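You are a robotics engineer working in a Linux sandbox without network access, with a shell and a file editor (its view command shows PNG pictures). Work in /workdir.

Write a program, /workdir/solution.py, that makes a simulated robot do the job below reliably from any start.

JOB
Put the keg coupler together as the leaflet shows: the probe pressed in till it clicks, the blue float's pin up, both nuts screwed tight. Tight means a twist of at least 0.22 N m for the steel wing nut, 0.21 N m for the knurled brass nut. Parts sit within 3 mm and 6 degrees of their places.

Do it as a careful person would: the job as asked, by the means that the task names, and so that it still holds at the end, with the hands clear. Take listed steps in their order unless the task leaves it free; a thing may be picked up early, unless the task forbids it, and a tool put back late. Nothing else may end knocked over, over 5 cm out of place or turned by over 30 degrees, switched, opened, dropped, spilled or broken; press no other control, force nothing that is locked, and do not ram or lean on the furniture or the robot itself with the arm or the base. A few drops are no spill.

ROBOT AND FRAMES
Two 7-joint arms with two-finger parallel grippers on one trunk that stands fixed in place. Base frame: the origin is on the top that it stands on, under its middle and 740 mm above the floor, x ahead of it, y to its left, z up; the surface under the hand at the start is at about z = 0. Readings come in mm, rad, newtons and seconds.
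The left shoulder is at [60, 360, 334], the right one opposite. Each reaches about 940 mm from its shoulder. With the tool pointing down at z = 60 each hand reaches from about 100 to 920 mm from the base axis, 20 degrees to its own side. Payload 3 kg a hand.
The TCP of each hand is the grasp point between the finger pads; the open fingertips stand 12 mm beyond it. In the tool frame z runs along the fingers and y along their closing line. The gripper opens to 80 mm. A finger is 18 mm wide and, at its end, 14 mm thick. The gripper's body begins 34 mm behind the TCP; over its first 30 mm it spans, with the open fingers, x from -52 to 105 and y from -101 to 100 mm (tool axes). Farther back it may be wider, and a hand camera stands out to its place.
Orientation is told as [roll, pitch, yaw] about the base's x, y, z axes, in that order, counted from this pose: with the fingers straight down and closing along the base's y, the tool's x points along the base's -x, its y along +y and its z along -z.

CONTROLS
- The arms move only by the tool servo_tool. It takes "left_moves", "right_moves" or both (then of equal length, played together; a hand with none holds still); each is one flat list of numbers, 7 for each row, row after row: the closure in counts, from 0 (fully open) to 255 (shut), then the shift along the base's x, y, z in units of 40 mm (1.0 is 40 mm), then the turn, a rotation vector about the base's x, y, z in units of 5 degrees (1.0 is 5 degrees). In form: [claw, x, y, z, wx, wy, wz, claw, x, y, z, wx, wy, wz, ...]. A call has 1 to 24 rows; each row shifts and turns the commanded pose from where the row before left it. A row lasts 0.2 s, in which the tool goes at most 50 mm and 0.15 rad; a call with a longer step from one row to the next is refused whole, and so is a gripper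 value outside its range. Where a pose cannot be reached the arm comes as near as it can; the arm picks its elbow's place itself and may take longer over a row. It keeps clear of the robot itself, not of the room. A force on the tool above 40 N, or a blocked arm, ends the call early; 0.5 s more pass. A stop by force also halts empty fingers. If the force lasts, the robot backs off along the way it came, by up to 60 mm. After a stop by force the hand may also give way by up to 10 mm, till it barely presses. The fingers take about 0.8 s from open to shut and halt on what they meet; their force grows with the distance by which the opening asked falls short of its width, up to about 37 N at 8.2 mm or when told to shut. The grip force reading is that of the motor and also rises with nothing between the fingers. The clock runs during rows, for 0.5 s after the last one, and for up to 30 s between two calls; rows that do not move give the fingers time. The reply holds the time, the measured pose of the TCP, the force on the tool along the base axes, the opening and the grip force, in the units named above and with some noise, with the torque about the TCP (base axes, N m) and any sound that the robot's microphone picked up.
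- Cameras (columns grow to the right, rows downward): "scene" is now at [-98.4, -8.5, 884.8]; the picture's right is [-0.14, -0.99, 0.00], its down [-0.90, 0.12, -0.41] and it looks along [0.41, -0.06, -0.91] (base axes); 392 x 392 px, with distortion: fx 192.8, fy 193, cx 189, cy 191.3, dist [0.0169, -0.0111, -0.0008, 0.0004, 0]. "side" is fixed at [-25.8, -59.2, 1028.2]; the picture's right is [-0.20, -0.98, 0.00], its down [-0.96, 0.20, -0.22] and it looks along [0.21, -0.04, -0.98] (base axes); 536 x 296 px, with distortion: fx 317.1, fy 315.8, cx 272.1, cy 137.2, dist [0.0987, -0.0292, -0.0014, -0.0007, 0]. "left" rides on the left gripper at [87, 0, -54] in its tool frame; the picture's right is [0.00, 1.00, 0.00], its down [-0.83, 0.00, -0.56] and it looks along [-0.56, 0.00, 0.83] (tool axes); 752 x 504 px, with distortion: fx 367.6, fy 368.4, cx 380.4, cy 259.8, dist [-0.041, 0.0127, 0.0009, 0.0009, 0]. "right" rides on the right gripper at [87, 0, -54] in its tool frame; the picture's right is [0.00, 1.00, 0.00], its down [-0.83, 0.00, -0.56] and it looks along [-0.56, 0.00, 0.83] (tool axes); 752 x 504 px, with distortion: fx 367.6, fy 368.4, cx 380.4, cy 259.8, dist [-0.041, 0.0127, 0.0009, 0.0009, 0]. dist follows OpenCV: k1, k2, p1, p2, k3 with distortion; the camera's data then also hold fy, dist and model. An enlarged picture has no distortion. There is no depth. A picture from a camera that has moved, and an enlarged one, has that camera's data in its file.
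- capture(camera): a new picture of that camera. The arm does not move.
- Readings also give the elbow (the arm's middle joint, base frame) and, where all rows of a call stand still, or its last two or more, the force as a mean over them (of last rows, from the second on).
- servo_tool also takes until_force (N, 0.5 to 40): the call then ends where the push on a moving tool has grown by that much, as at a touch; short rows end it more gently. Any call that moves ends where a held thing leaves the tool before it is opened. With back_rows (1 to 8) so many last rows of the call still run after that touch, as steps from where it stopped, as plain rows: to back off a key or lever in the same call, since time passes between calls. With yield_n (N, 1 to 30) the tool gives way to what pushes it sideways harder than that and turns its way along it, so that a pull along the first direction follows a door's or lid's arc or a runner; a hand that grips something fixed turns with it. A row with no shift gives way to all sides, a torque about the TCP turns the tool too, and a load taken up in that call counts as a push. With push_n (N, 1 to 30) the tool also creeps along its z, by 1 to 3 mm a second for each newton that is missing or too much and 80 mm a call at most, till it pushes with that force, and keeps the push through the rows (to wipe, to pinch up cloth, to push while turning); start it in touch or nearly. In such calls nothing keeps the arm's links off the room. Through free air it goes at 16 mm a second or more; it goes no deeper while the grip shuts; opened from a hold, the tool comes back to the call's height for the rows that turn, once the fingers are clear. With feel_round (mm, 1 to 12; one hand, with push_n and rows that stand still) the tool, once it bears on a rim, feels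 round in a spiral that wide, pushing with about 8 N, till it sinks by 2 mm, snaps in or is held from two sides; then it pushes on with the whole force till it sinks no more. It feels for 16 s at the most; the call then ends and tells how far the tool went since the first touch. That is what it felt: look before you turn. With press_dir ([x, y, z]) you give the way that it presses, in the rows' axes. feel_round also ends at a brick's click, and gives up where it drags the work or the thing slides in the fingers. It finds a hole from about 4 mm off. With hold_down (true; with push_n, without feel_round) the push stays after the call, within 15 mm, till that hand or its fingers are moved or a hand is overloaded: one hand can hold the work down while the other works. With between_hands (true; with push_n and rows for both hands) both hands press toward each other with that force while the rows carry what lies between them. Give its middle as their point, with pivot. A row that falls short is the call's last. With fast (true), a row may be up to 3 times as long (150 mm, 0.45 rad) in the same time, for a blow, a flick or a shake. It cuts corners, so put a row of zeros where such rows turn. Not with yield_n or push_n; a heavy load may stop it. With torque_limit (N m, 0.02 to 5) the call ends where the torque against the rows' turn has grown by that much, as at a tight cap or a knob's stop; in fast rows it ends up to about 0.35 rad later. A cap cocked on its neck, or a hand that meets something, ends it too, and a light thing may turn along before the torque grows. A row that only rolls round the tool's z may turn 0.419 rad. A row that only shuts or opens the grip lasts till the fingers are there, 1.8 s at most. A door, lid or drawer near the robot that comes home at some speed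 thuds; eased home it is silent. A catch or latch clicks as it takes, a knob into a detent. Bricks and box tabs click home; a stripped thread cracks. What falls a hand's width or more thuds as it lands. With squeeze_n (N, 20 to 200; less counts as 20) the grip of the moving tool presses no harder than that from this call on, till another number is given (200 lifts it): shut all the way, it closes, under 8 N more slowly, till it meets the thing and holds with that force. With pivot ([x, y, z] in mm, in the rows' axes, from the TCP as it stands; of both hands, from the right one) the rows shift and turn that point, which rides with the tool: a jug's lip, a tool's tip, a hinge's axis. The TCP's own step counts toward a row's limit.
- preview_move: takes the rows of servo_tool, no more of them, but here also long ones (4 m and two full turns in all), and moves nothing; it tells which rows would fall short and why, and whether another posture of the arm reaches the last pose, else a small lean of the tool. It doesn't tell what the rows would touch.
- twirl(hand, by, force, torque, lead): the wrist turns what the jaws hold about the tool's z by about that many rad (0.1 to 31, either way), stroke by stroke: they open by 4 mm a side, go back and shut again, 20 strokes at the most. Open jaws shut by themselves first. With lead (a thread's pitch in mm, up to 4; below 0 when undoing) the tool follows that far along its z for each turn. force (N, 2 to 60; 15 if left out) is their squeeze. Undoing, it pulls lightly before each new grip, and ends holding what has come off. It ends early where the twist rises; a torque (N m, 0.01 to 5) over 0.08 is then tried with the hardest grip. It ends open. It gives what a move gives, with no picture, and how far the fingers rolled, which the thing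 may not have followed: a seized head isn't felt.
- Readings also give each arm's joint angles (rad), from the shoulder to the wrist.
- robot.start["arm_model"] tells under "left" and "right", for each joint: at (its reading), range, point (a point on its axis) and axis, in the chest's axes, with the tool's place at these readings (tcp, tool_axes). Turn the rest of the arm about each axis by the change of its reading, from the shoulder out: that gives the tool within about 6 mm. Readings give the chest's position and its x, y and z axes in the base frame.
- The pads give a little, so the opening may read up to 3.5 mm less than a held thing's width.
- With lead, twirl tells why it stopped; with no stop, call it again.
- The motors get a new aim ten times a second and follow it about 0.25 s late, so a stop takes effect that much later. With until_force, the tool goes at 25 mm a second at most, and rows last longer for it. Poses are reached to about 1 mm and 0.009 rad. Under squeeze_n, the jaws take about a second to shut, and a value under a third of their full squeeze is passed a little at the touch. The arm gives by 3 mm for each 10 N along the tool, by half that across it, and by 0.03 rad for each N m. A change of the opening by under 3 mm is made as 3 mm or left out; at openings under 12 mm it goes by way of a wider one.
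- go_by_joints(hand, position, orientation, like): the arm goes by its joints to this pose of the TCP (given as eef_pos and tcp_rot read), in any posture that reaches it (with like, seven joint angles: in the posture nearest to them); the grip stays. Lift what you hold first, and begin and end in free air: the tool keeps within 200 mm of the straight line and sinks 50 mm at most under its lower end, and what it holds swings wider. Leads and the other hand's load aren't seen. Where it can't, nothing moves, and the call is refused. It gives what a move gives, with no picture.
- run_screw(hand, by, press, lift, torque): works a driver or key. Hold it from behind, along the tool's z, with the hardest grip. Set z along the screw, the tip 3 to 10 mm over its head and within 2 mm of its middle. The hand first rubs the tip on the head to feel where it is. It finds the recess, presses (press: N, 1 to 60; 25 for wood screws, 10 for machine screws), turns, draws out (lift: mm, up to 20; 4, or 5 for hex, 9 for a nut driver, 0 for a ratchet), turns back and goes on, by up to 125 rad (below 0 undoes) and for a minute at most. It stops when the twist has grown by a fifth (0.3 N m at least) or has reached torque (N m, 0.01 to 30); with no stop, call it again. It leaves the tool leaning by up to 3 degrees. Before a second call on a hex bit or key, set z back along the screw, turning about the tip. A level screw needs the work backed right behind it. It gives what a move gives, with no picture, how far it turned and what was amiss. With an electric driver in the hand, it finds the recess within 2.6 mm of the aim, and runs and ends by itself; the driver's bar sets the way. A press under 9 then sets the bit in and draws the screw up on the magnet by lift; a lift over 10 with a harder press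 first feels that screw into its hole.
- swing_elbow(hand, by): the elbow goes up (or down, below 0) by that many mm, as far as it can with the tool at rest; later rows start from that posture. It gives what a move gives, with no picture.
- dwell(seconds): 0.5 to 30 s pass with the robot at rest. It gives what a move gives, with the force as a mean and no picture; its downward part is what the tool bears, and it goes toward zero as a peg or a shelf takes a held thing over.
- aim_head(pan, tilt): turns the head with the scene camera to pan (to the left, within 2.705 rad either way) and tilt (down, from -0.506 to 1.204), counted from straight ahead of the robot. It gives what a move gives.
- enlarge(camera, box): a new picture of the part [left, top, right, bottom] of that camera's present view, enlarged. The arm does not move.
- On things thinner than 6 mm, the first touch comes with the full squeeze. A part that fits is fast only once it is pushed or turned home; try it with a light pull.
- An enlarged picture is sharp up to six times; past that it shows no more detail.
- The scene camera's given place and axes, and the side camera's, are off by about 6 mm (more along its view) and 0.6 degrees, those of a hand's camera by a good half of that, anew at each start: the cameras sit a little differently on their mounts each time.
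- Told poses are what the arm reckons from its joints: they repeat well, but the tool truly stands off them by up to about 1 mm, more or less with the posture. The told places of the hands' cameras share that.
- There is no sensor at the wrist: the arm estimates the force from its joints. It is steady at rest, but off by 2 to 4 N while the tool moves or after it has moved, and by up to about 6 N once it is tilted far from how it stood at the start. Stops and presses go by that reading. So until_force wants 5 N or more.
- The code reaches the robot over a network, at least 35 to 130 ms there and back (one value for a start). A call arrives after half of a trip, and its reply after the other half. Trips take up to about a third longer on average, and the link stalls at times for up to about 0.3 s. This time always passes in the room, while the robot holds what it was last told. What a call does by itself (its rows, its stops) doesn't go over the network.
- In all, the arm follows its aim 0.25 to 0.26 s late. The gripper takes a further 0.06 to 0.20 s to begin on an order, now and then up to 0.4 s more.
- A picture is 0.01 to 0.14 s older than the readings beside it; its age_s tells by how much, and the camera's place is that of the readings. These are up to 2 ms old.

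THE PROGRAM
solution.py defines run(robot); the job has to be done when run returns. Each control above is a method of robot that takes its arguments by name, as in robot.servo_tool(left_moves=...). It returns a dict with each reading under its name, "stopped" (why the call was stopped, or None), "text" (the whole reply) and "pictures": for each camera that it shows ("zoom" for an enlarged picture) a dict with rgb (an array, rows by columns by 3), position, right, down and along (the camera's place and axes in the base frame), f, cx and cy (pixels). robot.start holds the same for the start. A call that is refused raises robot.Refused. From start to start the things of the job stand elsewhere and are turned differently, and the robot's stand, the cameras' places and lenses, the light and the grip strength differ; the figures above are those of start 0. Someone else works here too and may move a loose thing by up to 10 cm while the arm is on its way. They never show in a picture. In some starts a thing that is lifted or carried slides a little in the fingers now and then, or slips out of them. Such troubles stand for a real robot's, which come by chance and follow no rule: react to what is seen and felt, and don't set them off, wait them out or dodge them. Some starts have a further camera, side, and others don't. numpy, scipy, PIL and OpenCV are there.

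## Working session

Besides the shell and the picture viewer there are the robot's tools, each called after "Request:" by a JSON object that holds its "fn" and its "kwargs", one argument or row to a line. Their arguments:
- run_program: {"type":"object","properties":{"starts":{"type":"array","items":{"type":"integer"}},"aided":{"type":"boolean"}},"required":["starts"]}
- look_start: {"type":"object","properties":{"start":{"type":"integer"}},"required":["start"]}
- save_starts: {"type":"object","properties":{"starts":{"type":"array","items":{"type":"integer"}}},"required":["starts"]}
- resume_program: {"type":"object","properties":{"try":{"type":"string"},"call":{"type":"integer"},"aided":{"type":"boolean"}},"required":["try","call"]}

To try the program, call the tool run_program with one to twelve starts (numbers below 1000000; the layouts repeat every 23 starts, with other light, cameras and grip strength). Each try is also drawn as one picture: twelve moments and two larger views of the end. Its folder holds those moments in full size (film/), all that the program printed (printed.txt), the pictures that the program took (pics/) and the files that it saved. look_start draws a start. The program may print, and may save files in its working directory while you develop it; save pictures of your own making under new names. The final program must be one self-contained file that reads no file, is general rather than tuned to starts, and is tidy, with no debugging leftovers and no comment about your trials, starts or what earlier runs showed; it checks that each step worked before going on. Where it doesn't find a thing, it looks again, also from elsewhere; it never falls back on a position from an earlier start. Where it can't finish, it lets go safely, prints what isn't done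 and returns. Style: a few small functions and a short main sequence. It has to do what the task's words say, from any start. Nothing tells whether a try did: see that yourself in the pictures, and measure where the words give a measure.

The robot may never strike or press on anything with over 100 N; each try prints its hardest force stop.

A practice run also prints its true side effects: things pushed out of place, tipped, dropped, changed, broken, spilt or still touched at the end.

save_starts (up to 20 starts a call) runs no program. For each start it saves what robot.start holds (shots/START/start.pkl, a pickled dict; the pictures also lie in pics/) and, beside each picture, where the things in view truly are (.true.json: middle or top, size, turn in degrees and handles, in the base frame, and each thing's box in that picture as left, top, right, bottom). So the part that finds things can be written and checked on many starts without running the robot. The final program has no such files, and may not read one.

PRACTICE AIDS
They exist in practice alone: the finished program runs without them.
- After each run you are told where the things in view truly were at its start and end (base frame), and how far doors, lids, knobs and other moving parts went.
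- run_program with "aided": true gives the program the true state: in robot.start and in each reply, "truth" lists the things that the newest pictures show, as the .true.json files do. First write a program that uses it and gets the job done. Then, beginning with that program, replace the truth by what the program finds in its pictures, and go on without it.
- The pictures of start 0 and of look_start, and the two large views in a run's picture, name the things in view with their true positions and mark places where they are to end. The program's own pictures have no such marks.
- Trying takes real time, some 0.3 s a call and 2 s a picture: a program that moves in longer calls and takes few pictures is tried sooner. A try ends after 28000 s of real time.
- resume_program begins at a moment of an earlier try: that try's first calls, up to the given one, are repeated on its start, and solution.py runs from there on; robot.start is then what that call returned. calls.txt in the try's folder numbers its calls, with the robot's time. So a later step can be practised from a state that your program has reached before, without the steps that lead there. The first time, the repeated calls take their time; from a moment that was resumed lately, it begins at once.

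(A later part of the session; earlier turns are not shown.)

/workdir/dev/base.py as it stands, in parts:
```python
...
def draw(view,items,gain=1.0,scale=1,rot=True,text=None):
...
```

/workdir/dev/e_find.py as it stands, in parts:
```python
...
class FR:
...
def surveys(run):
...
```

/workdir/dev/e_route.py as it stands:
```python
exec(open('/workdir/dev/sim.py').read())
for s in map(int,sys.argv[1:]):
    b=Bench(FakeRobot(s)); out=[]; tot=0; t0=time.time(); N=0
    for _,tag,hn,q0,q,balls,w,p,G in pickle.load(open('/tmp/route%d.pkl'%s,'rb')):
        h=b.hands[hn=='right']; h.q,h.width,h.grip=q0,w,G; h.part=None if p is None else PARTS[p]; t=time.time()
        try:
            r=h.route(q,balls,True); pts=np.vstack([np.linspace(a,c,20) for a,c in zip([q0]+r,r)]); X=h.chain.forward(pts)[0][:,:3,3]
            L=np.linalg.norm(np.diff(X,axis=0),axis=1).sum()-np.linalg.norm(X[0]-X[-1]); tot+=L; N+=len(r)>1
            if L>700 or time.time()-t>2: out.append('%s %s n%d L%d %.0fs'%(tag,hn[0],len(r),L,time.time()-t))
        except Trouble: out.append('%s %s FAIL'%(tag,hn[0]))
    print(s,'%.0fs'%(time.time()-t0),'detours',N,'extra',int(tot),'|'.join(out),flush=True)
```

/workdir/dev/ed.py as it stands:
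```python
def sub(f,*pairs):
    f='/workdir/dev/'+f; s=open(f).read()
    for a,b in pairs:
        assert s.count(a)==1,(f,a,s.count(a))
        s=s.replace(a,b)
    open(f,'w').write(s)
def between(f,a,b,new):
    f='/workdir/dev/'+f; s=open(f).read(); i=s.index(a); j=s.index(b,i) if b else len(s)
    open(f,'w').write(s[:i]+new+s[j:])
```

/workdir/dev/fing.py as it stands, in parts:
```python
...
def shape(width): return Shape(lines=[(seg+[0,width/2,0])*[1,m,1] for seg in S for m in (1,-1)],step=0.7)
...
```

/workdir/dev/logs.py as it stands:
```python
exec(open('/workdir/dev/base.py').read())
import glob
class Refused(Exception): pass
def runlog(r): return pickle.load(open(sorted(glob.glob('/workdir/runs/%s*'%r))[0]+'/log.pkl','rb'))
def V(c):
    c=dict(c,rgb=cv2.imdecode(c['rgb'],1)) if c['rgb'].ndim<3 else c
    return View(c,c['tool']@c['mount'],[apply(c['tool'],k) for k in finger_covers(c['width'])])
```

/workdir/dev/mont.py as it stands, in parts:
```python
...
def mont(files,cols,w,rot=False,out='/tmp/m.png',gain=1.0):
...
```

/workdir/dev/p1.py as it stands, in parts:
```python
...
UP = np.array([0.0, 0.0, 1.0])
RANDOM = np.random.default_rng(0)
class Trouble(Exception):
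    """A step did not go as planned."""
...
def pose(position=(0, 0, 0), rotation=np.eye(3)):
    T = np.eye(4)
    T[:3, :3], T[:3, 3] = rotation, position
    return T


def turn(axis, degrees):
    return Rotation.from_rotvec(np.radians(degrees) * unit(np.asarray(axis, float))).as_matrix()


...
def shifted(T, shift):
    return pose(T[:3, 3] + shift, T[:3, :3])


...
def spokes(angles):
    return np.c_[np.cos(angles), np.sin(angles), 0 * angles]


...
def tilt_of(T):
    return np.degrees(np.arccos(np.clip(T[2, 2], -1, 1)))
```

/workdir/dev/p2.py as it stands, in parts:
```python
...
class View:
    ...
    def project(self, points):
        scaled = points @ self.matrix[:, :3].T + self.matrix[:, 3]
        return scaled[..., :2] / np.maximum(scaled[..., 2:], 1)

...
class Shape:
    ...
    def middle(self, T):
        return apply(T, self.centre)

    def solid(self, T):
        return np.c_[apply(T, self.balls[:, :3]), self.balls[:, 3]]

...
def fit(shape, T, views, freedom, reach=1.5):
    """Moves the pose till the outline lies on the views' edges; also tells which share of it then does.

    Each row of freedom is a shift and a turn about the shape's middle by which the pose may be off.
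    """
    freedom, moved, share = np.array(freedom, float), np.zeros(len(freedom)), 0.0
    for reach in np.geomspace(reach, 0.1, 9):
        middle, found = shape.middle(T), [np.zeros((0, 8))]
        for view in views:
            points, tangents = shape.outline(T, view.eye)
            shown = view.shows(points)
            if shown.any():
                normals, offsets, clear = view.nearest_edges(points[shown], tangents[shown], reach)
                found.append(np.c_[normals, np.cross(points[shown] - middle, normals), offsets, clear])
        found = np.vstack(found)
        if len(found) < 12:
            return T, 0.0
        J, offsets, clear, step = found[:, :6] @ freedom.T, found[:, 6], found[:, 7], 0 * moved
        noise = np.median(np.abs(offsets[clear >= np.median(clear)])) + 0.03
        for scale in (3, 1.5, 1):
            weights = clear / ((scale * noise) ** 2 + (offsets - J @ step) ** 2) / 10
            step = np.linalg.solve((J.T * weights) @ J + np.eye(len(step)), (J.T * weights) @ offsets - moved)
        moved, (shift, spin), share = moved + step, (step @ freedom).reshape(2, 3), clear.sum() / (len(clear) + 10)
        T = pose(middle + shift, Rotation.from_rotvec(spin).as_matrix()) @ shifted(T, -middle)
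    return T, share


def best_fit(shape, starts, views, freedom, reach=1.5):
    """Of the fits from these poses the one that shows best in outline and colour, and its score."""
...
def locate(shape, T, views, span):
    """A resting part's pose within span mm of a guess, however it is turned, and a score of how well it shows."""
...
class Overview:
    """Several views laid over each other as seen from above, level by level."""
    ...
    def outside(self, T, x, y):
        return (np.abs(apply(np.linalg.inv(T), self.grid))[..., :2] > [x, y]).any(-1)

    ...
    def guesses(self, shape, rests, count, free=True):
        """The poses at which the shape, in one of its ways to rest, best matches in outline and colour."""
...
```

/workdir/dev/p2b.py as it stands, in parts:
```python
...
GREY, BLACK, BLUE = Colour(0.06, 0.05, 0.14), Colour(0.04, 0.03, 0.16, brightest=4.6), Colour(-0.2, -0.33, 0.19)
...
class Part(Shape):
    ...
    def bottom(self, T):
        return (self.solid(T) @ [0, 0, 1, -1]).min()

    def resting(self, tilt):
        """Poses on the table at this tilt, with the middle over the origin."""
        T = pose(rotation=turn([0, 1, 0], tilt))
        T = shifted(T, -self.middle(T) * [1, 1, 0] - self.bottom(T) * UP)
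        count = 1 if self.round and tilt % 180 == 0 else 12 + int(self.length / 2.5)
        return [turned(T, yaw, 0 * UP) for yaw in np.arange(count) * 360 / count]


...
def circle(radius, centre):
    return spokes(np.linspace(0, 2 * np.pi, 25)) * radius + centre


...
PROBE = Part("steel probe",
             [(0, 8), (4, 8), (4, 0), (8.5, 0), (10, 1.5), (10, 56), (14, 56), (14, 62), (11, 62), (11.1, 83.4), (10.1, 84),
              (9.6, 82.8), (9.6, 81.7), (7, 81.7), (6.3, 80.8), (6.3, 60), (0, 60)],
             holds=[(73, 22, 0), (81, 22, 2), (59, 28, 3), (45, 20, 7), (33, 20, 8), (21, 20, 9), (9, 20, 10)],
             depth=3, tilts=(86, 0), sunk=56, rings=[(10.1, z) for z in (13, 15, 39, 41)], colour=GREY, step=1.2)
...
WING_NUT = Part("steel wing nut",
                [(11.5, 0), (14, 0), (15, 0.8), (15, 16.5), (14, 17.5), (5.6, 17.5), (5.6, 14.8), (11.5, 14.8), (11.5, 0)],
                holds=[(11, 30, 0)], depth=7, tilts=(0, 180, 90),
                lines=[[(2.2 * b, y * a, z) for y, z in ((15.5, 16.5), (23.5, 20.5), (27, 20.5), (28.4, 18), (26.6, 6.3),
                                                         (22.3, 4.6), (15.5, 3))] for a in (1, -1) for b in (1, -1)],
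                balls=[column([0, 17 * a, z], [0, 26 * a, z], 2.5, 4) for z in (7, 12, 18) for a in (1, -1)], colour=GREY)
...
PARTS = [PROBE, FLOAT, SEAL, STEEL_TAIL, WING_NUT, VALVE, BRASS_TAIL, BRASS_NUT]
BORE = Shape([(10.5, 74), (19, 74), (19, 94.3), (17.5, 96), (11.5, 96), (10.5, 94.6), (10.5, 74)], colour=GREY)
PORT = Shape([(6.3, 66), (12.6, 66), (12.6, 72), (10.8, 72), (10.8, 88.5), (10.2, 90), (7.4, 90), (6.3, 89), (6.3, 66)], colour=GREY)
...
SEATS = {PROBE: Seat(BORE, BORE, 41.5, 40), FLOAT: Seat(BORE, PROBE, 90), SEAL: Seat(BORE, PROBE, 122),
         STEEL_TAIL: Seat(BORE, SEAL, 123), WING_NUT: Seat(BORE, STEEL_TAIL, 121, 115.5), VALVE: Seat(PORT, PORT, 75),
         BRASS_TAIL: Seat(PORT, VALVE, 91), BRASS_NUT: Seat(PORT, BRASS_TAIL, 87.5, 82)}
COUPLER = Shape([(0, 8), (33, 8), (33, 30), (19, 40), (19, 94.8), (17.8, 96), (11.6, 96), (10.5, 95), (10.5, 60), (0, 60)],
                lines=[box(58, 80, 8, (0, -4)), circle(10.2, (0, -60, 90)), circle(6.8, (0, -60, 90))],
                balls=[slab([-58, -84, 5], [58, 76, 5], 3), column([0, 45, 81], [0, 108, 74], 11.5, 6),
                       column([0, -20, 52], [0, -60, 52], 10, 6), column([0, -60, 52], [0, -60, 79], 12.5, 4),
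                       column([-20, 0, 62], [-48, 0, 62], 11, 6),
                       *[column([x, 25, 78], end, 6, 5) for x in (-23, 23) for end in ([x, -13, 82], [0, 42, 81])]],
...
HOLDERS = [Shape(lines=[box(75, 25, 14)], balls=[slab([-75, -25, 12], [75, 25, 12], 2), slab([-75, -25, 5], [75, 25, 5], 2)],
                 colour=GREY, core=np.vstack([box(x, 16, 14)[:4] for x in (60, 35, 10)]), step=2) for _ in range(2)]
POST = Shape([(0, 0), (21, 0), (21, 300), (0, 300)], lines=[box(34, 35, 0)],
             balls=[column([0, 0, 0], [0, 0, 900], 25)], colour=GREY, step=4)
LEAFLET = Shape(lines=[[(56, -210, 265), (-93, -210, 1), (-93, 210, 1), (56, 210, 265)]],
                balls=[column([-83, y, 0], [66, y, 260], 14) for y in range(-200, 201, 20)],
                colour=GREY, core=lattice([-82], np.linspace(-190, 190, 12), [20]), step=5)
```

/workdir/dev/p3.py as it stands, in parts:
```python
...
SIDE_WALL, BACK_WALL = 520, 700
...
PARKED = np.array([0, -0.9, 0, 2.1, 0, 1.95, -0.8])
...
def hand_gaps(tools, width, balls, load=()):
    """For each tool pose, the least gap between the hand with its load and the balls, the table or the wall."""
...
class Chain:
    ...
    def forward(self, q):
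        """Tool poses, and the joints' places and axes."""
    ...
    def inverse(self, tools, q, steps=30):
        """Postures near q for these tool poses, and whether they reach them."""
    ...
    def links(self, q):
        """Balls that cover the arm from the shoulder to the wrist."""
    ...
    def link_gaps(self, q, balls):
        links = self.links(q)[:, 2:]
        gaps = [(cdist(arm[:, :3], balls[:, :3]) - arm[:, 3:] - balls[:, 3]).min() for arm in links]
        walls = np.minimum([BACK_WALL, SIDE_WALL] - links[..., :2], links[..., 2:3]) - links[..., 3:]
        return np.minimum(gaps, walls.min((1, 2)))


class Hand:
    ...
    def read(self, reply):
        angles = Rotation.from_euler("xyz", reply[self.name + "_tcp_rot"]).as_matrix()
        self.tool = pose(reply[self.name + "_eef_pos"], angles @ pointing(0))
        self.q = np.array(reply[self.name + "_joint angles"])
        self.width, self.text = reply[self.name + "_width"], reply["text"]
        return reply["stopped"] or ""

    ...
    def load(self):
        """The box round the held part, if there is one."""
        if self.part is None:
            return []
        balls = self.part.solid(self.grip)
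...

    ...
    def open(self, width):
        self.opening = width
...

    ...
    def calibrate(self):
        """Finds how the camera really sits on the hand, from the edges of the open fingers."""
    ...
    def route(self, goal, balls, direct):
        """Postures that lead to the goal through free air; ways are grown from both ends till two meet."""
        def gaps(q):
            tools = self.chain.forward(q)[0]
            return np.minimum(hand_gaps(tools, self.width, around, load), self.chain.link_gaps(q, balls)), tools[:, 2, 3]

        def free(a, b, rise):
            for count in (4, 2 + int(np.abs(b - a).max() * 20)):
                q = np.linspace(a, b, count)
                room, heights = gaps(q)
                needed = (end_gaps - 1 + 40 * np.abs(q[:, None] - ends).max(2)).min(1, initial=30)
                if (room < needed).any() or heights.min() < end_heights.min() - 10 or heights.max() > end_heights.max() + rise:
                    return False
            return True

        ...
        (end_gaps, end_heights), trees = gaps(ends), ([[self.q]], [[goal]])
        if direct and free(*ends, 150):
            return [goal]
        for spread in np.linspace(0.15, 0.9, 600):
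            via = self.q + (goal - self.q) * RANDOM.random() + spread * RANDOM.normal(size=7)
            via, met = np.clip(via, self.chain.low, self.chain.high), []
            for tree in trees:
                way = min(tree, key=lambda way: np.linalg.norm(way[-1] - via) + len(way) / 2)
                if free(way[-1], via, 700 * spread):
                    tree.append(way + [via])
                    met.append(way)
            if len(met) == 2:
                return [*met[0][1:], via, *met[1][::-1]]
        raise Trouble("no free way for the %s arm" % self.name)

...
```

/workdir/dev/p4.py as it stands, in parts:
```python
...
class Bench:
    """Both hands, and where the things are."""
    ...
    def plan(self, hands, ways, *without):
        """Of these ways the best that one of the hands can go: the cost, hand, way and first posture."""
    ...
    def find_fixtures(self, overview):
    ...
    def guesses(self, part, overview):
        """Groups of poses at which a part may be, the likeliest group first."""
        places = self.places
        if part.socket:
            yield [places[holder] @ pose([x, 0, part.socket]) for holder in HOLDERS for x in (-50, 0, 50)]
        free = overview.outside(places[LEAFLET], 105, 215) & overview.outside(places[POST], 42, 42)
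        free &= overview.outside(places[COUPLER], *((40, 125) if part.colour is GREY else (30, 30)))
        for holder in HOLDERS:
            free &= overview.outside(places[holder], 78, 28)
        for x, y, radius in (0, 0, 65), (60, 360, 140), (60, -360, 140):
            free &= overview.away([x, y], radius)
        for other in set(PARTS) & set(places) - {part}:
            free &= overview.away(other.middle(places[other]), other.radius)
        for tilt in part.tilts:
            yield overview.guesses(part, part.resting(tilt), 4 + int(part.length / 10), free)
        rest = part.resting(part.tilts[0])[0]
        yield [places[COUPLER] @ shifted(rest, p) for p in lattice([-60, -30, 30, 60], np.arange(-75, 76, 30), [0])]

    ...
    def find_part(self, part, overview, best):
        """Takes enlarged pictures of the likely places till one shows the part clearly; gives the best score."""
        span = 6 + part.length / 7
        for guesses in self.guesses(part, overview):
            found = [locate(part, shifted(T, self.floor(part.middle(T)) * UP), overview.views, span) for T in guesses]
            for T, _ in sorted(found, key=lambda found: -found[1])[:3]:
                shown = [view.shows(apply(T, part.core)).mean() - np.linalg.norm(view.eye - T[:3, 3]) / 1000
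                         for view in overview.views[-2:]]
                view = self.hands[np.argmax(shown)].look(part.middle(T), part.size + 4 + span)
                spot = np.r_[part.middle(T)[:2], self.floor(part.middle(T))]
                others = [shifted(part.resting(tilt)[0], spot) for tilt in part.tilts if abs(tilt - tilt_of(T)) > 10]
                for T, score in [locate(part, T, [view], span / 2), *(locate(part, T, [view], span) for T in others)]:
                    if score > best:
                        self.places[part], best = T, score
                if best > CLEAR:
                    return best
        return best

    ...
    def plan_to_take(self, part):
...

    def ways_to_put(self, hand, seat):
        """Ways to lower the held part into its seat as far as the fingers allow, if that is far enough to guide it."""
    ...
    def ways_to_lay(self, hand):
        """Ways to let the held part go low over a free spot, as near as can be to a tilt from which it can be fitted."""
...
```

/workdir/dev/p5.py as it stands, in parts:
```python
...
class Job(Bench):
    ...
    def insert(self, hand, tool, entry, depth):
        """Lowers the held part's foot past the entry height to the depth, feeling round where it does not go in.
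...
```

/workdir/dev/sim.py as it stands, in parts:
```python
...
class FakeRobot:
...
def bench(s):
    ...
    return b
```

```bash
cd /workdir/dev; cat > /tmp/e.py <<'E'
import sys; sys.path.insert(0,'/workdir/dev')
from ed import *
between('p3.py','''        around, ends, load = np.vstack''','''        raise Trouble("no free way''','''        around, ends, load = np.vstack([balls, self.foot]), np.array([self.q, goal]), self.load()
        (end_gaps, end_heights), trees = gaps(ends), ([[self.q]], [[goal]])
        if direct and free(*ends, 150):
            return [goal]
        raised, spreads = self.chain.forward(ends)[0], np.linspace(0.1, 0.9, 600)[:, None]
        raised[:, 2, 3] = end_heights.max() + 50
        raised = self.chain.inverse(raised, ends)[0]
        vias = raised[0] + (raised[1] - raised[0]) * RANDOM.random(spreads.shape) + spreads * RANDOM.normal(size=(600, 7))
        for count, via in enumerate(np.clip([*raised[:2 * direct], *vias], self.chain.low, self.chain.high)):
            met = []
            for tree in trees:
                ways = sorted(tree, key=lambda way: np.linalg.norm(way[-1] - via) + len(way) / 4)[:2]
                way = next((way for way in ways if free(way[-1], via, 150 + count)), None)
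                if way:
                    tree.append(way + [via])
                    met.append(way)
            if len(met) == 2:
                return [*met[0][1:], via, *met[1][::-1]]
''')
E
python3 /tmp/e.py; ./par e_route.py
```

```text
0 18s detours 23 extra 7716 take seal r n3 L791 0s|take nut r n3 L930 3s|look nut l FAIL|put valve l n5 L585 5s
1 16s detours 21 extra 6532 take probe l n3 L379 5s|look nut l FAIL
2 20s detours 18 extra 5413 take probe l FAIL|look nut l FAIL|park l FAIL
3 7s detours 22 extra 6387 park l n6 L978 1s|park l n4 L981 3s
4 2s detours 17 extra 5472 take tail l n3 L733 0s
5 2s detours 15 extra 4552 
6 13s detours 24 extra 7233 take probe l n4 L778 1s|look nut l n3 L450 2s|put valve l n2 L703 4s|put nut l n4 L881 2s
7 5s detours 20 extra 5703 look nut l n3 L737 3s
8 6s detours 20 extra 6606 take probe r n6 L937 1s
9 3s detours 20 extra 4714 
10 8s detours 19 extra 6036 take probe l n4 L210 3s|take tail l n4 L708 0s
11 9s detours 23 extra 5142 look nut l FAIL
12 5s detours 20 extra 6164 look nut l n3 L212 3s
13 2s detours 15 extra 4350 
14 7s detours 20 extra 5775 take probe r n4 L775 1s|look nut l FAIL
15 8s detours 20 extra 6777 take nut r n3 L874 0s|look nut l FAIL
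16 4s detours 23 extra 7438 take seal r n3 L851 0s
17 2s detours 22 extra 5534 
18 12s detours 21 extra 7319 take probe r n4 L1293 2s|take nut r n2 L294 2s|look nut l FAIL
19 2s detours 23 extra 6096 
20 10s detours 23 extra 6532 take probe l FAIL|put probe l n6 L716 1s|look nut l n3 L749 3s
21 3s detours 21 extra 5706 
22 6s detours 19 extra 6285 park r n2 L1002 4s|take nut r n4 L727 1s
```

```bash
cd /workdir/dev; cat > /tmp/r.py <<'E'
exec(open('/workdir/dev/sim.py').read())
for s,tg in [(1,'look nut'),(11,'look nut'),(14,'look nut'),(2,'take probe'),(2,'park'),(20,'take probe'),(20,'put probe'),(6,'take nut')]:
    b=Bench(FakeRobot(s))
    for _,tag,hn,q0,q,balls,w,p,G in pickle.load(open('/tmp/route%d.pkl'%s,'rb')):
        if tag!=tg or hn!='left': continue
        h=b.hands[0]; h.q,h.width,h.grip=q0,w,G; h.part=None if p is None else PARTS[p]
        Q=np.linspace(q0,q,11); T=h.chain.forward(Q)[0]
        try: h.route(q,balls,True); continue
        except Trouble: pass
        print(s,tag,q0,q); print('  hand',hand_gaps(T,w,np.vstack([balls,h.foot]),h.load()).round(),'\n  link',h.chain.link_gaps(Q,balls).round(),'\n  z',T[:,2,3].round(), T[0,:3,3].round(),T[-1,:3,3].round())
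        for qq in (q0,q):
            L=h.chain.links(qq[None])[0][2:]; D=cdist(L[:,:3],balls[:,:3])-L[:,3:]-balls[:,3]; i,j=np.unravel_index(D.argmin(),D.shape); print('   link',i,L[i].round(),'ball',balls[j].round(),D.min().round(),'wall',(SIDE_WALL-L[:,1]-L[:,3]).min().round())
E
OMP_NUM_THREADS=1 python3 /tmp/r.py
```

```text
2 park [ 0.81  0.1   0.17  2.42 -0.03  0.62 -0.73] [ 0.   -0.9   0.    2.1   0.    1.95 -0.8 ]
  hand [19. 44. 17.  1. 44. 60. 60. 60. 60. 60. 60.] 
  link [51. 88. 69. 51. 44. 39. 29. 25. 26. 33. 43.] 
  z [168. 218. 269. 320. 370. 418. 464. 506. 544. 577. 603.] [329. -51. 168.] [278. 360. 603.]
   link 12 [329. -51. 268.  50.] ball [332. -51. 167.   0.] 51.0 wall 102.0
   link 2 [-136.  310.  595.   65.] ball [-117.    0.  606.   25.] 221.0 wall 43.0
```

```bash
cd /workdir/dev; cp old/p3_034b.py p3.py; cat > /tmp/e.py <<'E'
import sys; sys.path.insert(0,'/workdir/dev')
from ed import *
sub('p3.py',('def free(a, b, rise):','def free(a, b, spread):'),
('.min(1, initial=30)','.min(1, initial=35 - 25 * spread)'),
('if (room < needed).any() or heights.min() < end_heights.min() - 10 or heights.max() > end_heights.max() + rise:',
 'if (room < needed).any() or heights.min() < low or heights.max() > high + 700 * spread:'),
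('''        (end_gaps, end_heights), trees = gaps(ends), ([[self.q]], [[goal]])
        if direct and free(*ends, 150):
            return [goal]
        for spread in np.linspace(0.15, 0.9, 600):
''','''        (end_gaps, end_heights), trees = gaps(ends), ([[self.q]], [[goal]])
        low, high = end_heights.min() - 10, end_heights.max()
        if direct and free(*ends, 0.2):
            return [goal]
        for spread in np.linspace(0.15, 0.9, 900):
'''),
('if free(way[-1], via, 700 * spread):','if free(way[-1], via, spread):'),
('''ways are grown from both ends till two meet."""''','''ways are grown from both ends till two meet.

        The longer the search takes, the wider it spreads and the less room it asks for.
        """'''))
E
python3 /tmp/e.py; ./par e_route.py
```

```text
0 10s detours 24 extra 5610 put valve l n3 L326 3s
1 9s detours 22 extra 4781 
2 7s detours 21 extra 4151 put probe l n3 L344 2s
3 8s detours 22 extra 4632 park l n4 L607 3s
4 4s detours 17 extra 3378 
5 7s detours 15 extra 3124 put probe l n5 L946 1s|take nut l n2 L127 3s
6 11s detours 24 extra 5951 put probe l n4 L885 5s
7 9s detours 20 extra 4246 take valve l n4 L814 4s
8 14s detours 20 extra 4484 take nut l n2 L716 4s|park l n3 L319 3s
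9 5s detours 20 extra 3647 
10 6s detours 19 extra 3703 
11 7s detours 24 extra 4869 look float l n3 L463 2s
12 4s detours 20 extra 3725 
13 4s detours 15 extra 3515 
14 6s detours 21 extra 3759 
15 6s detours 21 extra 4457 
16 7s detours 23 extra 4438 look nut l n4 L371 2s
17 3s detours 22 extra 3130 
18 5s detours 22 extra 4215 
19 10s detours 23 extra 3709 take nut l n2 L180 3s
20 9s detours 24 extra 4769 put probe l n4 L732 3s
21 6s detours 21 extra 4538 
22 6s detours 19 extra 4444 put probe r n4 L864 3s
```

```bash
cd /workdir/dev; cat > /tmp/e.py <<'E'
import sys; sys.path.insert(0,'/workdir/dev')
from ed import *
sub('p2.py',('[np.zeros((0, 8))]','[np.zeros((0, 11))]'),
('offsets, clear])\n','offsets, clear, tangents[shown]])\n'),
('''        moved, (shift, spin), share = moved + step, (step @ freedom).reshape(2, 3), clear.sum() / (len(clear) + 10)
''','''        moved, (shift, spin) = moved + step, (step @ freedom).reshape(2, 3)
'''),
('''    return T, share


def best''','''    weights = 1.01 - (found[:, 8:] @ spokes(np.arange(8) * np.pi / 8).T) ** 2 * (not shape.round)
    return T, (clear @ weights / weights.sum(0)).min() * len(clear) / (len(clear) + 10)


def best'''),
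('''    freedom, moved, share = np.array(freedom, float), np.zeros(len(freedom)), 0.0
''','''    freedom, moved = np.array(freedom, float), np.zeros(len(freedom))
'''),
('''by which the pose may be off.
''','''by which the pose may be off.
    Of a shape with straight lines, the share counts in the direction where it is least.
'''))
E
python3 /tmp/e.py
cat > e_fix.py <<'E'
__name__='x'; exec(open('/workdir/dev/e_find.py').read())
import os
runs=sorted(os.path.basename(r) for r in glob.glob('/workdir/runs/03[04]_*'))
for k in map(int,sys.argv[1:]):
  for run in runs[k:k+1]+(runs[23:] if k==22 else []):
    b=Bench(FR()); out=[]
    for n,(i,views,truth) in enumerate(surveys(run)):
        if n>0: break
        f='/tmp/fix_%s_%d.pkl'%(run,i); FX=[COUPLER,POST,*HOLDERS,LEAFLET]
        b.find_fixtures(Overview(views, (-20, -430), (620, 400), 2.5)); old=pickle.load(open(f,'rb'))
        d=[np.abs(s.solid(b.places[s]).mean(0)-s.solid(T).mean(0)).max() for s,T in zip(FX,old)]
        out.append(np.round(d))
    log=pickle.load(open('/workdir/runs/%s/log.pkl'%run,'rb'))['log']
    for cam in('left','right'):
        cs=[c for c in log if c['cam']==cam and c['box'] is not None][:2]
        h=b.hands[cam=='right']; it=iter(cs); h.picture=lambda box: (lambda c:dict(c,rgb=cv2.imdecode(c['rgb'],1)))(next(it)); h.width=cs[0]['width']
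        bf=best_fit; got=[]
        def best_fit(*a):
            r=bf(*a); got.append(r[1]); return r
        h.calibrate(); best_fit=bf
        out.append('%.2f d%.1f'%(got[0],np.abs(h.mount-[c for c in log if c['cam']==cam][-1]['mount']).max()))
    print(k,run,*out,flush=True)
E
./par e_fix.py
```

```text
0 030_start0 [0. 0. 0. 0. 0.] 0.85 d0.0 0.86 d0.0
Traceback (most recent call last):
  File "/workdir/dev/e_fix.py", line 16, in <module>
    h=b.hands[cam=='right']; it=iter(cs); h.picture=lambda box: (lambda c:dict(c,rgb=cv2.imdecode(c['rgb'],1)))(next(it)); h.width=cs[0]['width']
                                                                                                                                   ~~^^^
IndexError: list index out of range
1 030_start1 [  0.   0. 275. 275.   0.] 0.82 d0.0 0.87 d0.0
2 030_start10 [0. 0. 0. 0. 0.] 0.83 d0.0 0.84 d0.0
3 030_start11 [  0.   0. 339. 339.   4.] 0.86 d0.0 0.89 d0.0
4 030_start12 [0. 0. 0. 0. 5.] 0.89 d0.0 0.86 d0.0
5 030_start13 [0. 0. 0. 0. 3.] 0.85 d0.0 0.83 d0.0
6 030_start2 [0. 0. 0. 0. 4.] 0.84 d0.0 0.83 d0.0
8 030_start6 [0. 0. 0. 0. 0.] 0.86 d0.0 0.83 d0.0
10 030_start8 [  0.   0. 475. 475.   0.] 0.87 d0.0 0.87 d0.0
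12 034_start1 [0. 0. 0. 0. 0.] 0.82 d0.0 0.86 d0.0
14 034_start14 [0. 0. 0. 0. 0.] 0.86 d0.0 0.85 d0.0
16 034_start16 [  0.   0. 480. 480.   3.] 0.88 d0.0 0.85 d0.0
18 034_start18 [0. 0. 0. 0. 0.] 0.87 d0.0 0.85 d0.0
20 034_start20 [0. 0. 0. 0. 0.] 0.87 d0.0 0.84 d0.0
22 034_start22 [  0.   0. 258. 258.   0.] 0.87 d0.0 0.84 d0.0
22 034_start3 [0. 0. 0. 0. 1.] 0.86 d0.0 0.90 d0.0
```

```bash
cd /workdir/dev; python3 - <<'E'
s=open('e_fix.py').read()
s=s.replace("        d=[","        if np.abs(old[2]-b.places[HOLDERS[0]]).max()>100: old[2:4]=old[3],old[2]\n        d=[").replace("        h=b.hands[cam","        if not cs: continue\n        h=b.hands[cam")
open('e_fix.py','w').write(s)
E
./par e_fix.py | cut -c1-80
cat > /tmp/w.py <<'E'
__name__='x'; exec(open('/workdir/dev/e_find.py').read())
run='034_start16'; log=pickle.load(open('/workdir/runs/%s/log.pkl'%run,'rb'))['log']; p=WING_NUT
ims=[]
for i in (105,115,116,119,94,107,110,114):
    c=log[i]; v=V(c); n,T,s,_=max(c['fits'],key=lambda f:f[2]); t=time.time()
    T0=shifted(p.resting(90)[0],p.middle(T)*[1,1,0]+[2,2,p.bottom(T)*(p.bottom(T)>4)])
    T2,s2=locate(p,T0,[v],8); print(i,round(s,2),round(s2,2),p.middle(T2),T2[2,1].round(2),'%.1fs'%(time.time()-t)); ims.append(draw(v,[(p,T2)]))
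mont(ims,4,450)
b=Bench(FR())
for i,views,truth in surveys(run):
    if i<60: continue
    b.find_fixtures(Overview(views, (-20, -430), (620, 400), 2.5)); ov=Overview(views)
    for g in b.guesses(p,ov):
        print(i,[(p.middle(T)[:2].round().tolist(),round(float(locate(p,T,views,9)[1]),2)) for T in g[:6]])
E
OMP_NUM_THREADS=1 python3 /tmp/w.py
```

```text
0 030_start0 [0. 0. 0. 0. 0.] 0.85 d0.0 0.86 d0.0
1 030_start1 [0. 0. 0. 0. 0.] 0.82 d0.0 0.87 d0.0
2 030_start10 [0. 0. 0. 0. 0.] 0.83 d0.0 0.84 d0.0
3 030_start11 [0. 0. 0. 0. 4.] 0.86 d0.0 0.89 d0.0
4 030_start12 [0. 0. 0. 0. 5.] 0.89 d0.0 0.86 d0.0
5 030_start13 [0. 0. 0. 0. 3.] 0.85 d0.0 0.83 d0.0
6 030_start2 [0. 0. 0. 0. 4.] 0.84 d0.0 0.83 d0.0
7 030_start3
8 030_start6 [0. 0. 0. 0. 0.] 0.86 d0.0 0.83 d0.0
9 030_start7 [0. 0. 0. 0. 0.] 0.88 d0.0 0.83 d0.0
10 030_start8 [0. 0. 0. 0. 0.] 0.87 d0.0 0.87 d0.0
11 030_start9 [0. 0. 0. 0. 0.] 0.87 d0.0 0.84 d0.0
12 034_start1 [0. 0. 0. 0. 0.] 0.82 d0.0 0.86 d0.0
13 034_start11 [0. 0. 0. 0. 0.] 0.85 d0.0 0.89 d0.0
14 034_start14 [0. 0. 0. 0. 0.] 0.86 d0.0 0.85 d0.0
15 034_start15 [0. 0. 0. 0. 4.] 0.85 d0.0 0.85 d0.0
16 034_start16 [0. 0. 0. 0. 3.] 0.88 d0.0 0.85 d0.0
17 034_start17 [0. 0. 0. 0. 0.] 0.89 d0.0 0.85 d0.0
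18 034_start18 [0. 0. 0. 0. 0.] 0.87 d0.0 0.85 d0.0
19 034_start19 [0. 0. 0. 0. 0.] 0.88 d0.0 0.85 d0.0
20 034_start20 [0. 0. 0. 0. 0.] 0.87 d0.0 0.84 d0.0
21 034_start21 [0. 0. 0. 0. 0.] 0.83 d0.0 0.87 d0.0
22 034_start22 [0. 0. 0. 0. 0.] 0.87 d0.0 0.84 d0.0
22 034_start3 [0. 0. 0. 0. 1.] 0.86 d0.0 0.90 d0.0
105 0.35 0.4 [425.39 181.46  15.38] 0.45 1.2s
115 0.36 0.43 [424.32 182.2   16.6 ] 0.45 1.2s
116 0.36 0.36 [424.82 182.1   16.94] 0.23 1.2s
119 0.38 0.38 [424.36 182.39  16.41] 0.45 1.2s
94 0.4 0.33 [ 278.1  -119.85   22.73] 0.23 1.3s
107 0.41 0.27 [282.19  -9.95  22.3 ] -0.45 1.2s
110 0.35 0.36 [300.76 -47.69  22.27] -0.46 1.3s
114 0.32 0.36 [ 306.93 -126.68   21.07] -0.22 1.3s
64 [([284.0, 12.0], 0.24), ([282.0, -124.0], 0.21), ([372.0, -124.0], 0.24), ([372.0, -64.0], 0.19), ([374.0, 13.0], 0.25)]
64 [([284.0, 12.0], 0.22), ([284.0, -122.0], 0.21), ([374.0, -124.0], 0.21), ([374.0, -46.0], 0.19), ([374.0, -65.0], 0.17)]
64 [([281.0, 7.0], 0.35), ([280.0, -116.0], 0.31), ([374.0, -124.0], 0.25), ([374.0, -62.0], 0.22), ([377.0, -7.0], 0.22)]
64 [([269.0, -127.0], 0.18), ([299.0, -128.0], 0.2), ([359.0, -129.0], 0.23), ([389.0, -130.0], 0.19), ([269.0, -97.0], 0.14), ([299.0, -98.0], 0.18)]
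```

View /tmp/m.png

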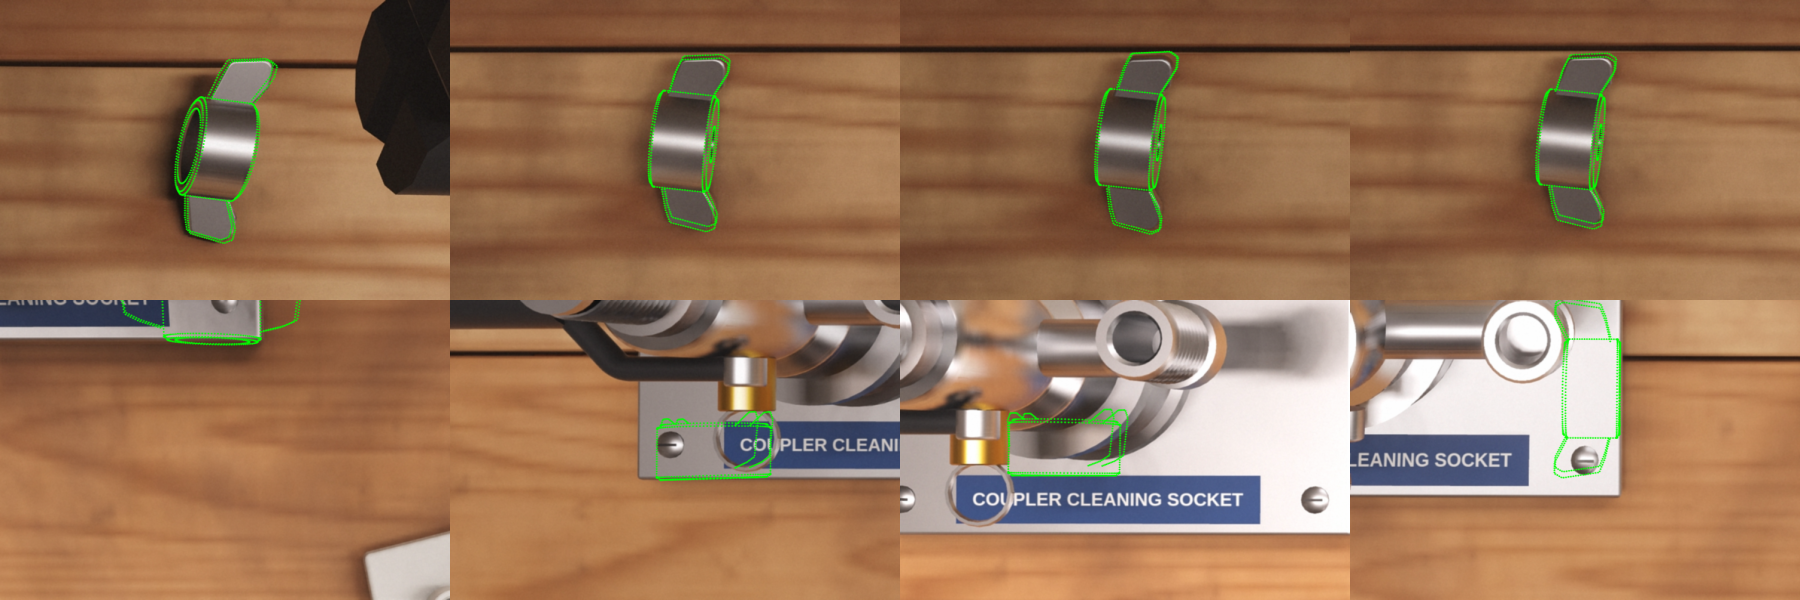

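```bash
cd /workdir/dev; cat > /tmp/e.py <<'E'
import sys; sys.path.insert(0,'/workdir/dev')
from ed import *
sub('p2.py',('[np.zeros((0, 11))]','[np.zeros((0, 8))]'),
('offsets, clear, tangents[shown]])\n','offsets, clear])\n'),
('''        moved, (shift, spin) = moved + step, (step @ freedom).reshape(2, 3)
''','''        moved, (shift, spin), share = moved + step, (step @ freedom).reshape(2, 3), clear.sum() / (len(clear) + 10)
'''),
('''    weights = 1.01 - (found[:, 8:] @ spokes(np.arange(8) * np.pi / 8).T) ** 2 * (not shape.round)
    return T, (clear @ weights / weights.sum(0)).min() * len(clear) / (len(clear) + 10)
''','''    return T, share
'''),
('''    freedom, moved = np.array(freedom, float), np.zeros(len(freedom))
''','''    freedom, moved, share = np.array(freedom, float), np.zeros(len(freedom)), 0.0
'''),
('''    Of a shape with straight lines, the share counts in the direction where it is least.
''',''))
sub('p4.py',('*((40, 125) if part.colour is GREY else (30, 30)))','*((62, 125) if part.colour is GREY else (30, 30)))'),
('''                    if score > best:
''','''                    score *= 0.75 if part.colour is GREY and spot[2] else 1    # grey on the grey plate tells less
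                    if score > best:
'''))
E
python3 /tmp/e.py; OMP_NUM_THREADS=1 python3 /tmp/w.py; ./par e_rank.py
```

```text
105 0.35 0.42 [425.39 181.46  15.38] 0.45 1.5s
115 0.36 0.45 [424.32 182.2   16.6 ] 0.45 1.5s
116 0.36 0.41 [424.82 182.1   16.94] 0.23 1.5s
119 0.38 0.4 [424.86 182.1   17.21] 0.23 1.5s
94 0.4 0.34 [ 278.13 -119.86   22.44] -0.44 1.6s
107 0.41 0.27 [282.19  -9.95  22.3 ] -0.45 1.5s
110 0.35 0.38 [300.76 -47.69  22.27] -0.46 1.4s
114 0.32 0.35 [ 306.93 -126.68   21.07] -0.22 1.4s
64 [([347.0, 97.0], 0.14), ([278.0, -454.0], 0.13), ([258.0, -454.0], 0.12), ([305.0, -455.0], 0.15), ([419.0, 182.0], 0.17)]
64 [([306.0, -455.0], 0.14), ([284.0, -454.0], 0.14), ([266.0, -454.0], 0.12), ([410.0, 178.0], 0.13), ([346.0, 97.0], 0.14)]
64 [([436.0, 181.0], 0.34), ([342.0, 88.0], 0.17), ([410.0, 181.0], 0.35), ([516.0, -28.0], 0.3), ([286.0, -452.0], 0.15)]
64 [([269.0, -127.0], 0.19), ([299.0, -128.0], 0.19), ([359.0, -129.0], 0.22), ([389.0, -130.0], 0.2), ([269.0, -97.0], 0.15), ([299.0, -98.0], 0.22)]
0 030_start0 PROBE:3 | PROBE:3 | 20s
1 030_start1 | PROBE:X | 19s
2 030_start10 | 10s
3 030_start11 | BRASS_N:3 | 14s
4 030_start12 | 9s
5 030_start13 | | 10s
6 030_start2 | | 13s
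7 030_start3 0s
8 030_start6 | 9s
9 030_start7 PROBE:2 | | 18s
10 030_start8 PROBE:1 | | 10s
11 030_start9 | | 19s
12 034_start1 | | 12s
13 034_start11 | 10s
14 034_start14 FLOAT:2 | 9s
15 034_start15 | 10s
16 034_start16 | | 14s
17 034_start17 PROBE:1 | 10s
18 034_start18 | WING_NU:X | 20s
19 034_start19 | | 14s
20 034_start20 | | 15s
21 034_start21 PROBE:13 | | 14s
22 034_start22 | | 10s
22 034_start3 | | 11s
```

```bash
cd /workdir/dev; cat > /tmp/w2.py <<'E'
__name__='x'; exec(open('/workdir/dev/e_find.py').read())
ims=[]
for run,n,p in(('030_start1',1,PROBE),('034_start18',1,WING_NUT),('034_start21',0,PROBE)):
    i,views,truth=list(surveys(run))[n]; t=truth[p]; print(run,i,t['centre'],t['tilt'],t['yaw'])
    for v in views:
        im=draw(v,[],rot=False); u=v.project(np.array(t['centre'],float)); cv2.circle(im,tuple(int(a) for a in u),30,(0,255,0),1); ims.append(im[::-1,::-1].copy())
mont(ims,4,480)
E
OMP_NUM_THREADS=1 python3 /tmp/w2.py
```

```text
030_start1 22 [-99.0, 197.0, 13.0] 86 -129.0
034_start18 61 [20.0, 155.0, 10.0] 0 118.0
034_start21 0 [389.0, 46.0, 15.0] 95 109.0
```

View /tmp/m.png

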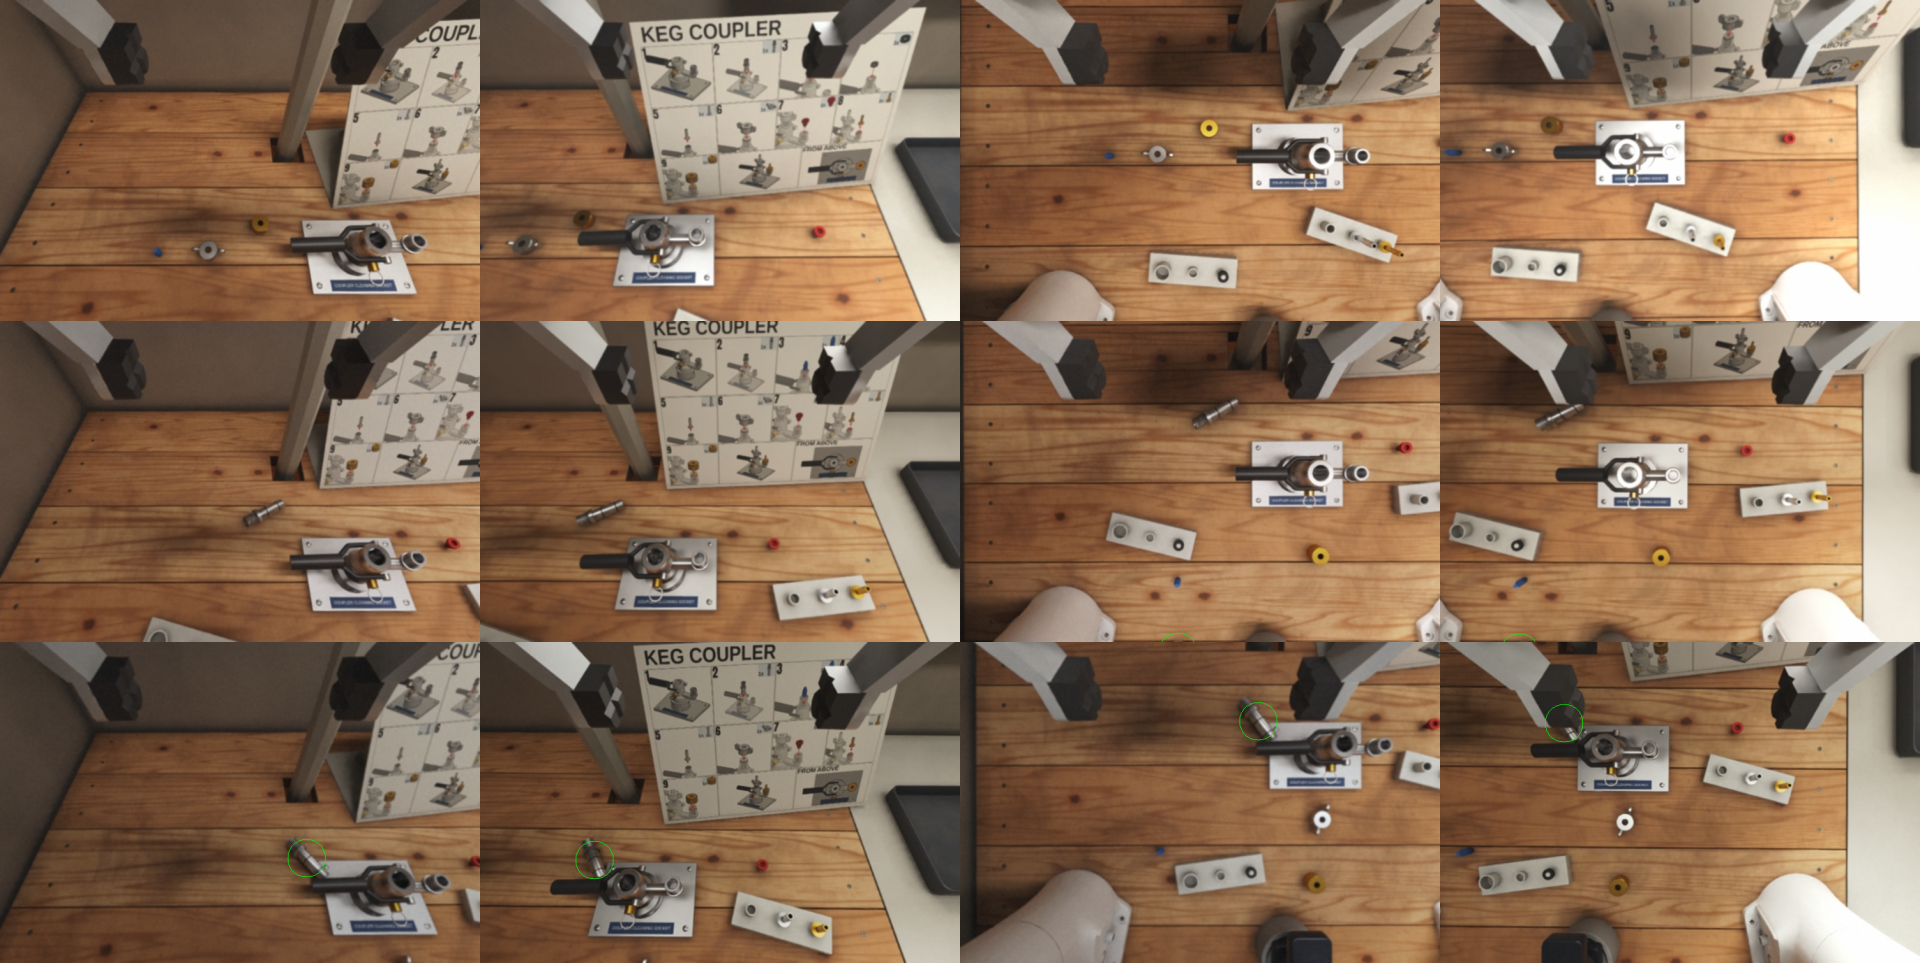

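```bash
cd /workdir/dev; cat > /tmp/e.py <<'E'
import sys; sys.path.insert(0,'/workdir/dev')
from ed import *
sub('p4.py',('''        free &= overview.outside(places[COUPLER], *((62, 125) if part.colour is GREY else (30, 30)))
''','''        for x, y in [(60, 86), (30, 125)] if part.colour is GREY else [(30, 30)]:
            free &= overview.outside(places[COUPLER], x, y)
'''))
E
python3 /tmp/e.py; ./par e_rank.py | grep ":"; ./par e_plan.py
cat > /tmp/w3.py <<'E'
exec(open('/workdir/dev/sim.py').read())
b=bench(16); b.places[BORE]=b.places[COUPLER]; b.places[PORT]=b.places[COUPLER]@pose([0,-60,0]); p=WING_NUT
for q in PARTS[:4]: b.places[q]=shifted(b.places[BORE],(SEATS[q].home or SEATS[q].height)*UP)
for h in b.hands:
    h.q=PARKED; h.tool=h.chain.forward(PARKED[None])[0][0]
seat=shifted(b.places[BORE],121*UP)
for T0 in [shifted(p.resting(180)[k],xy) for k,xy in((0,[198,74,0]),(3,[198,74,0]),(7,[420,150,0]),(5,[250,-200,0]))]+[shifted(p.resting(90)[k]@pose(rotation=turn(UP,r)),xy) for k,r,xy in((0,26,[424,181,0]),(5,26,[424,181,0]),(9,-26,[200,60,0]),(13,0,[200,-160,0]))]:
    b.places[p]=T0; out=['t%d r%.2f'%(tilt_of(T0),T0[2,1])]
    for k in range(4):
        c,h,w,q=b.plan_to_take(p)
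        if h is None: out.append('NONE'); break
        G=np.linalg.inv(w.tools[-1])@b.places.pop(p); h.part,h.grip,h.width=p,G,w.thickness-1
        out.append('take %.0f w%d lean%d z%d'%(c,w.thickness,np.degrees(np.arctan2(G[0,2],-G[2,2])),w.tools[-1][2,3]))
        c2,h2,w2,_=b.plan([h],b.ways_to_put(h,seat))
        if c2<25: out.append('put %.0f'%c2); h.part=None; break
        c2,h2,w2,_=b.plan([h],b.ways_to_lay(h)); h.part=None
        if h2 is None: out.append('NOLAY'); break
        T=b.places[p]=w2.tools[-1]@G; out.append('lay %.0f t%d r%.2f drop%d'%(c2,tilt_of(T),T[2,1],p.bottom(T)))
    print(*out,sep=' | ')
E
OMP_NUM_THREADS=1 python3 /tmp/w3.py
```

```text
0 030_start0 PROBE:2 | PROBE:3 | 20s
1 030_start1 | PROBE:X | 19s
3 030_start11 | BRASS_N:3 | 14s
9 030_start7 PROBE:2 | | 20s
10 030_start8 PROBE:1 | | 12s
14 034_start14 FLOAT:2 | 11s
17 034_start17 PROBE:1 | 11s
18 034_start18 | WING_NU:X | 22s
21 034_start21 PROBE:17 | | 16s
0 18 probe 19 l h81 l84 s14 w14 g2 put 3 | nut 8 r h17 l-9 s0 w14 g11 put 2
1 20 probe 45 l h43 l126 s30 w29 g3 LAY 1 t87
2 33 probe 21 l h21 l86 s15 w21 g7 LAY 3 t86 | valve(early 33) 33 r h5 l-130 s0 w14 g4 LAY 23 t100
3 30 probe 5 r h73 l76 s0 w14 g34 put 2 | nut(early 15) 17 l h18 l25 s0 w7 g6 put 2 | nut(early 9) 9 l h18 l-19 s0 w14 g26 put 2
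4 9 probe 10 l h73 l86 s-15 w21 g8 put 3
5 8 probe 8 l h73 l-76 s0 w14 g15 put 2
6 39 probe 7 l h74 l-67 s0 w14 g14 put 2 | valve(early 15) 43 r h25 l-19 s0 w7 g0 put 5
7 12 probe 15 r h21 l85 s0 w14 g11 LAY 1 t85
8 11 probe 5 r h73 l86 s0 w14 g35 put 3 | valve(early 7) 13 l h26 l9 s0 w14 g3 put 4
9 11 probe 17 r h22 l66 s0 w14 g11 LAY 2 t84
10 9 probe 8 l h73 l77 s0 w14 g13 put 3 | valve 9 l h25 l-19 s0 w14 g25 put 4
11 11 probe 15 r h74 l-56 s15 w14 g4 put 2 | float(early 14) 13 l h16 l-84 s0 w7 g11 put 11
12 10 probe 8 l h73 l76 s0 w7 g6 put 2
13 9 probe 5 l h73 l85 s0 w14 g27 put 3
14 10 probe 5 r h73 l86 s0 w14 g49 put 3
15 10 probe 5 r h73 l85 s0 w14 g12 put 3 | nut(early 9) 10 r h18 l9 s0 w7 g3 put 3
16 9 probe 7 r h73 l76 s0 w14 g11 put 2
17 16 probe 16 r h72 l-95 s0 w14 g14 LAY 1 t86
18 12 probe 8 r h75 l-46 s0 w14 g10 put 2 | nut(early 11) 11 r h17 l9 s0 w14 g8 put 2
19 14 probe 14 r h59 l86 s-15 w21 g4 LAY 1 t86 | tail 7 l h27 l-29 s0 w14 g20 put 1
20 15 probe 20 l h81 l-76 s15 w21 g3 put 1 | tail 8 l h27 l-29 s0 w14 g19 put 1
21 9 probe 5 r h73 l86 s0 w14 g21 put 3
22 15 probe 21 r h9 l-86 s15 w21 g7 LAY 1 t86
t180 r0.00 | take 40 w57 lean-142 z15 | lay 19 t109 r0.06 drop2 | take 11 w57 lean89 z23 | put 1
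t180 r0.00 | take 32 w57 lean-129 z14 | lay 11 t99 r-0.00 drop0 | take 9 w57 lean89 z22 | put 1
t180 r0.00 | take 29 w57 lean-129 z14 | lay 11 t99 r-0.00 drop0 | take 8 w57 lean-79 z22 | put 1
t180 r0.00 | NONE
t89 r0.44 | take 8 w17 lean-45 z22 | lay 3 t89 r-0.02 drop0 | take 8 w57 lean79 z22 | put 1
t89 r0.44 | take 8 w17 lean-64 z22 | lay 3 t90 r-0.02 drop0 | take 5 w57 lean80 z22 | put 1
t89 r-0.44 | take 9 w17 lean88 z21 | lay 3 t89 r-0.00 drop0 | take 5 w57 lean79 z22 | put 1
t89 r0.00 | take 10 w57 lean89 z22 | put 2
```

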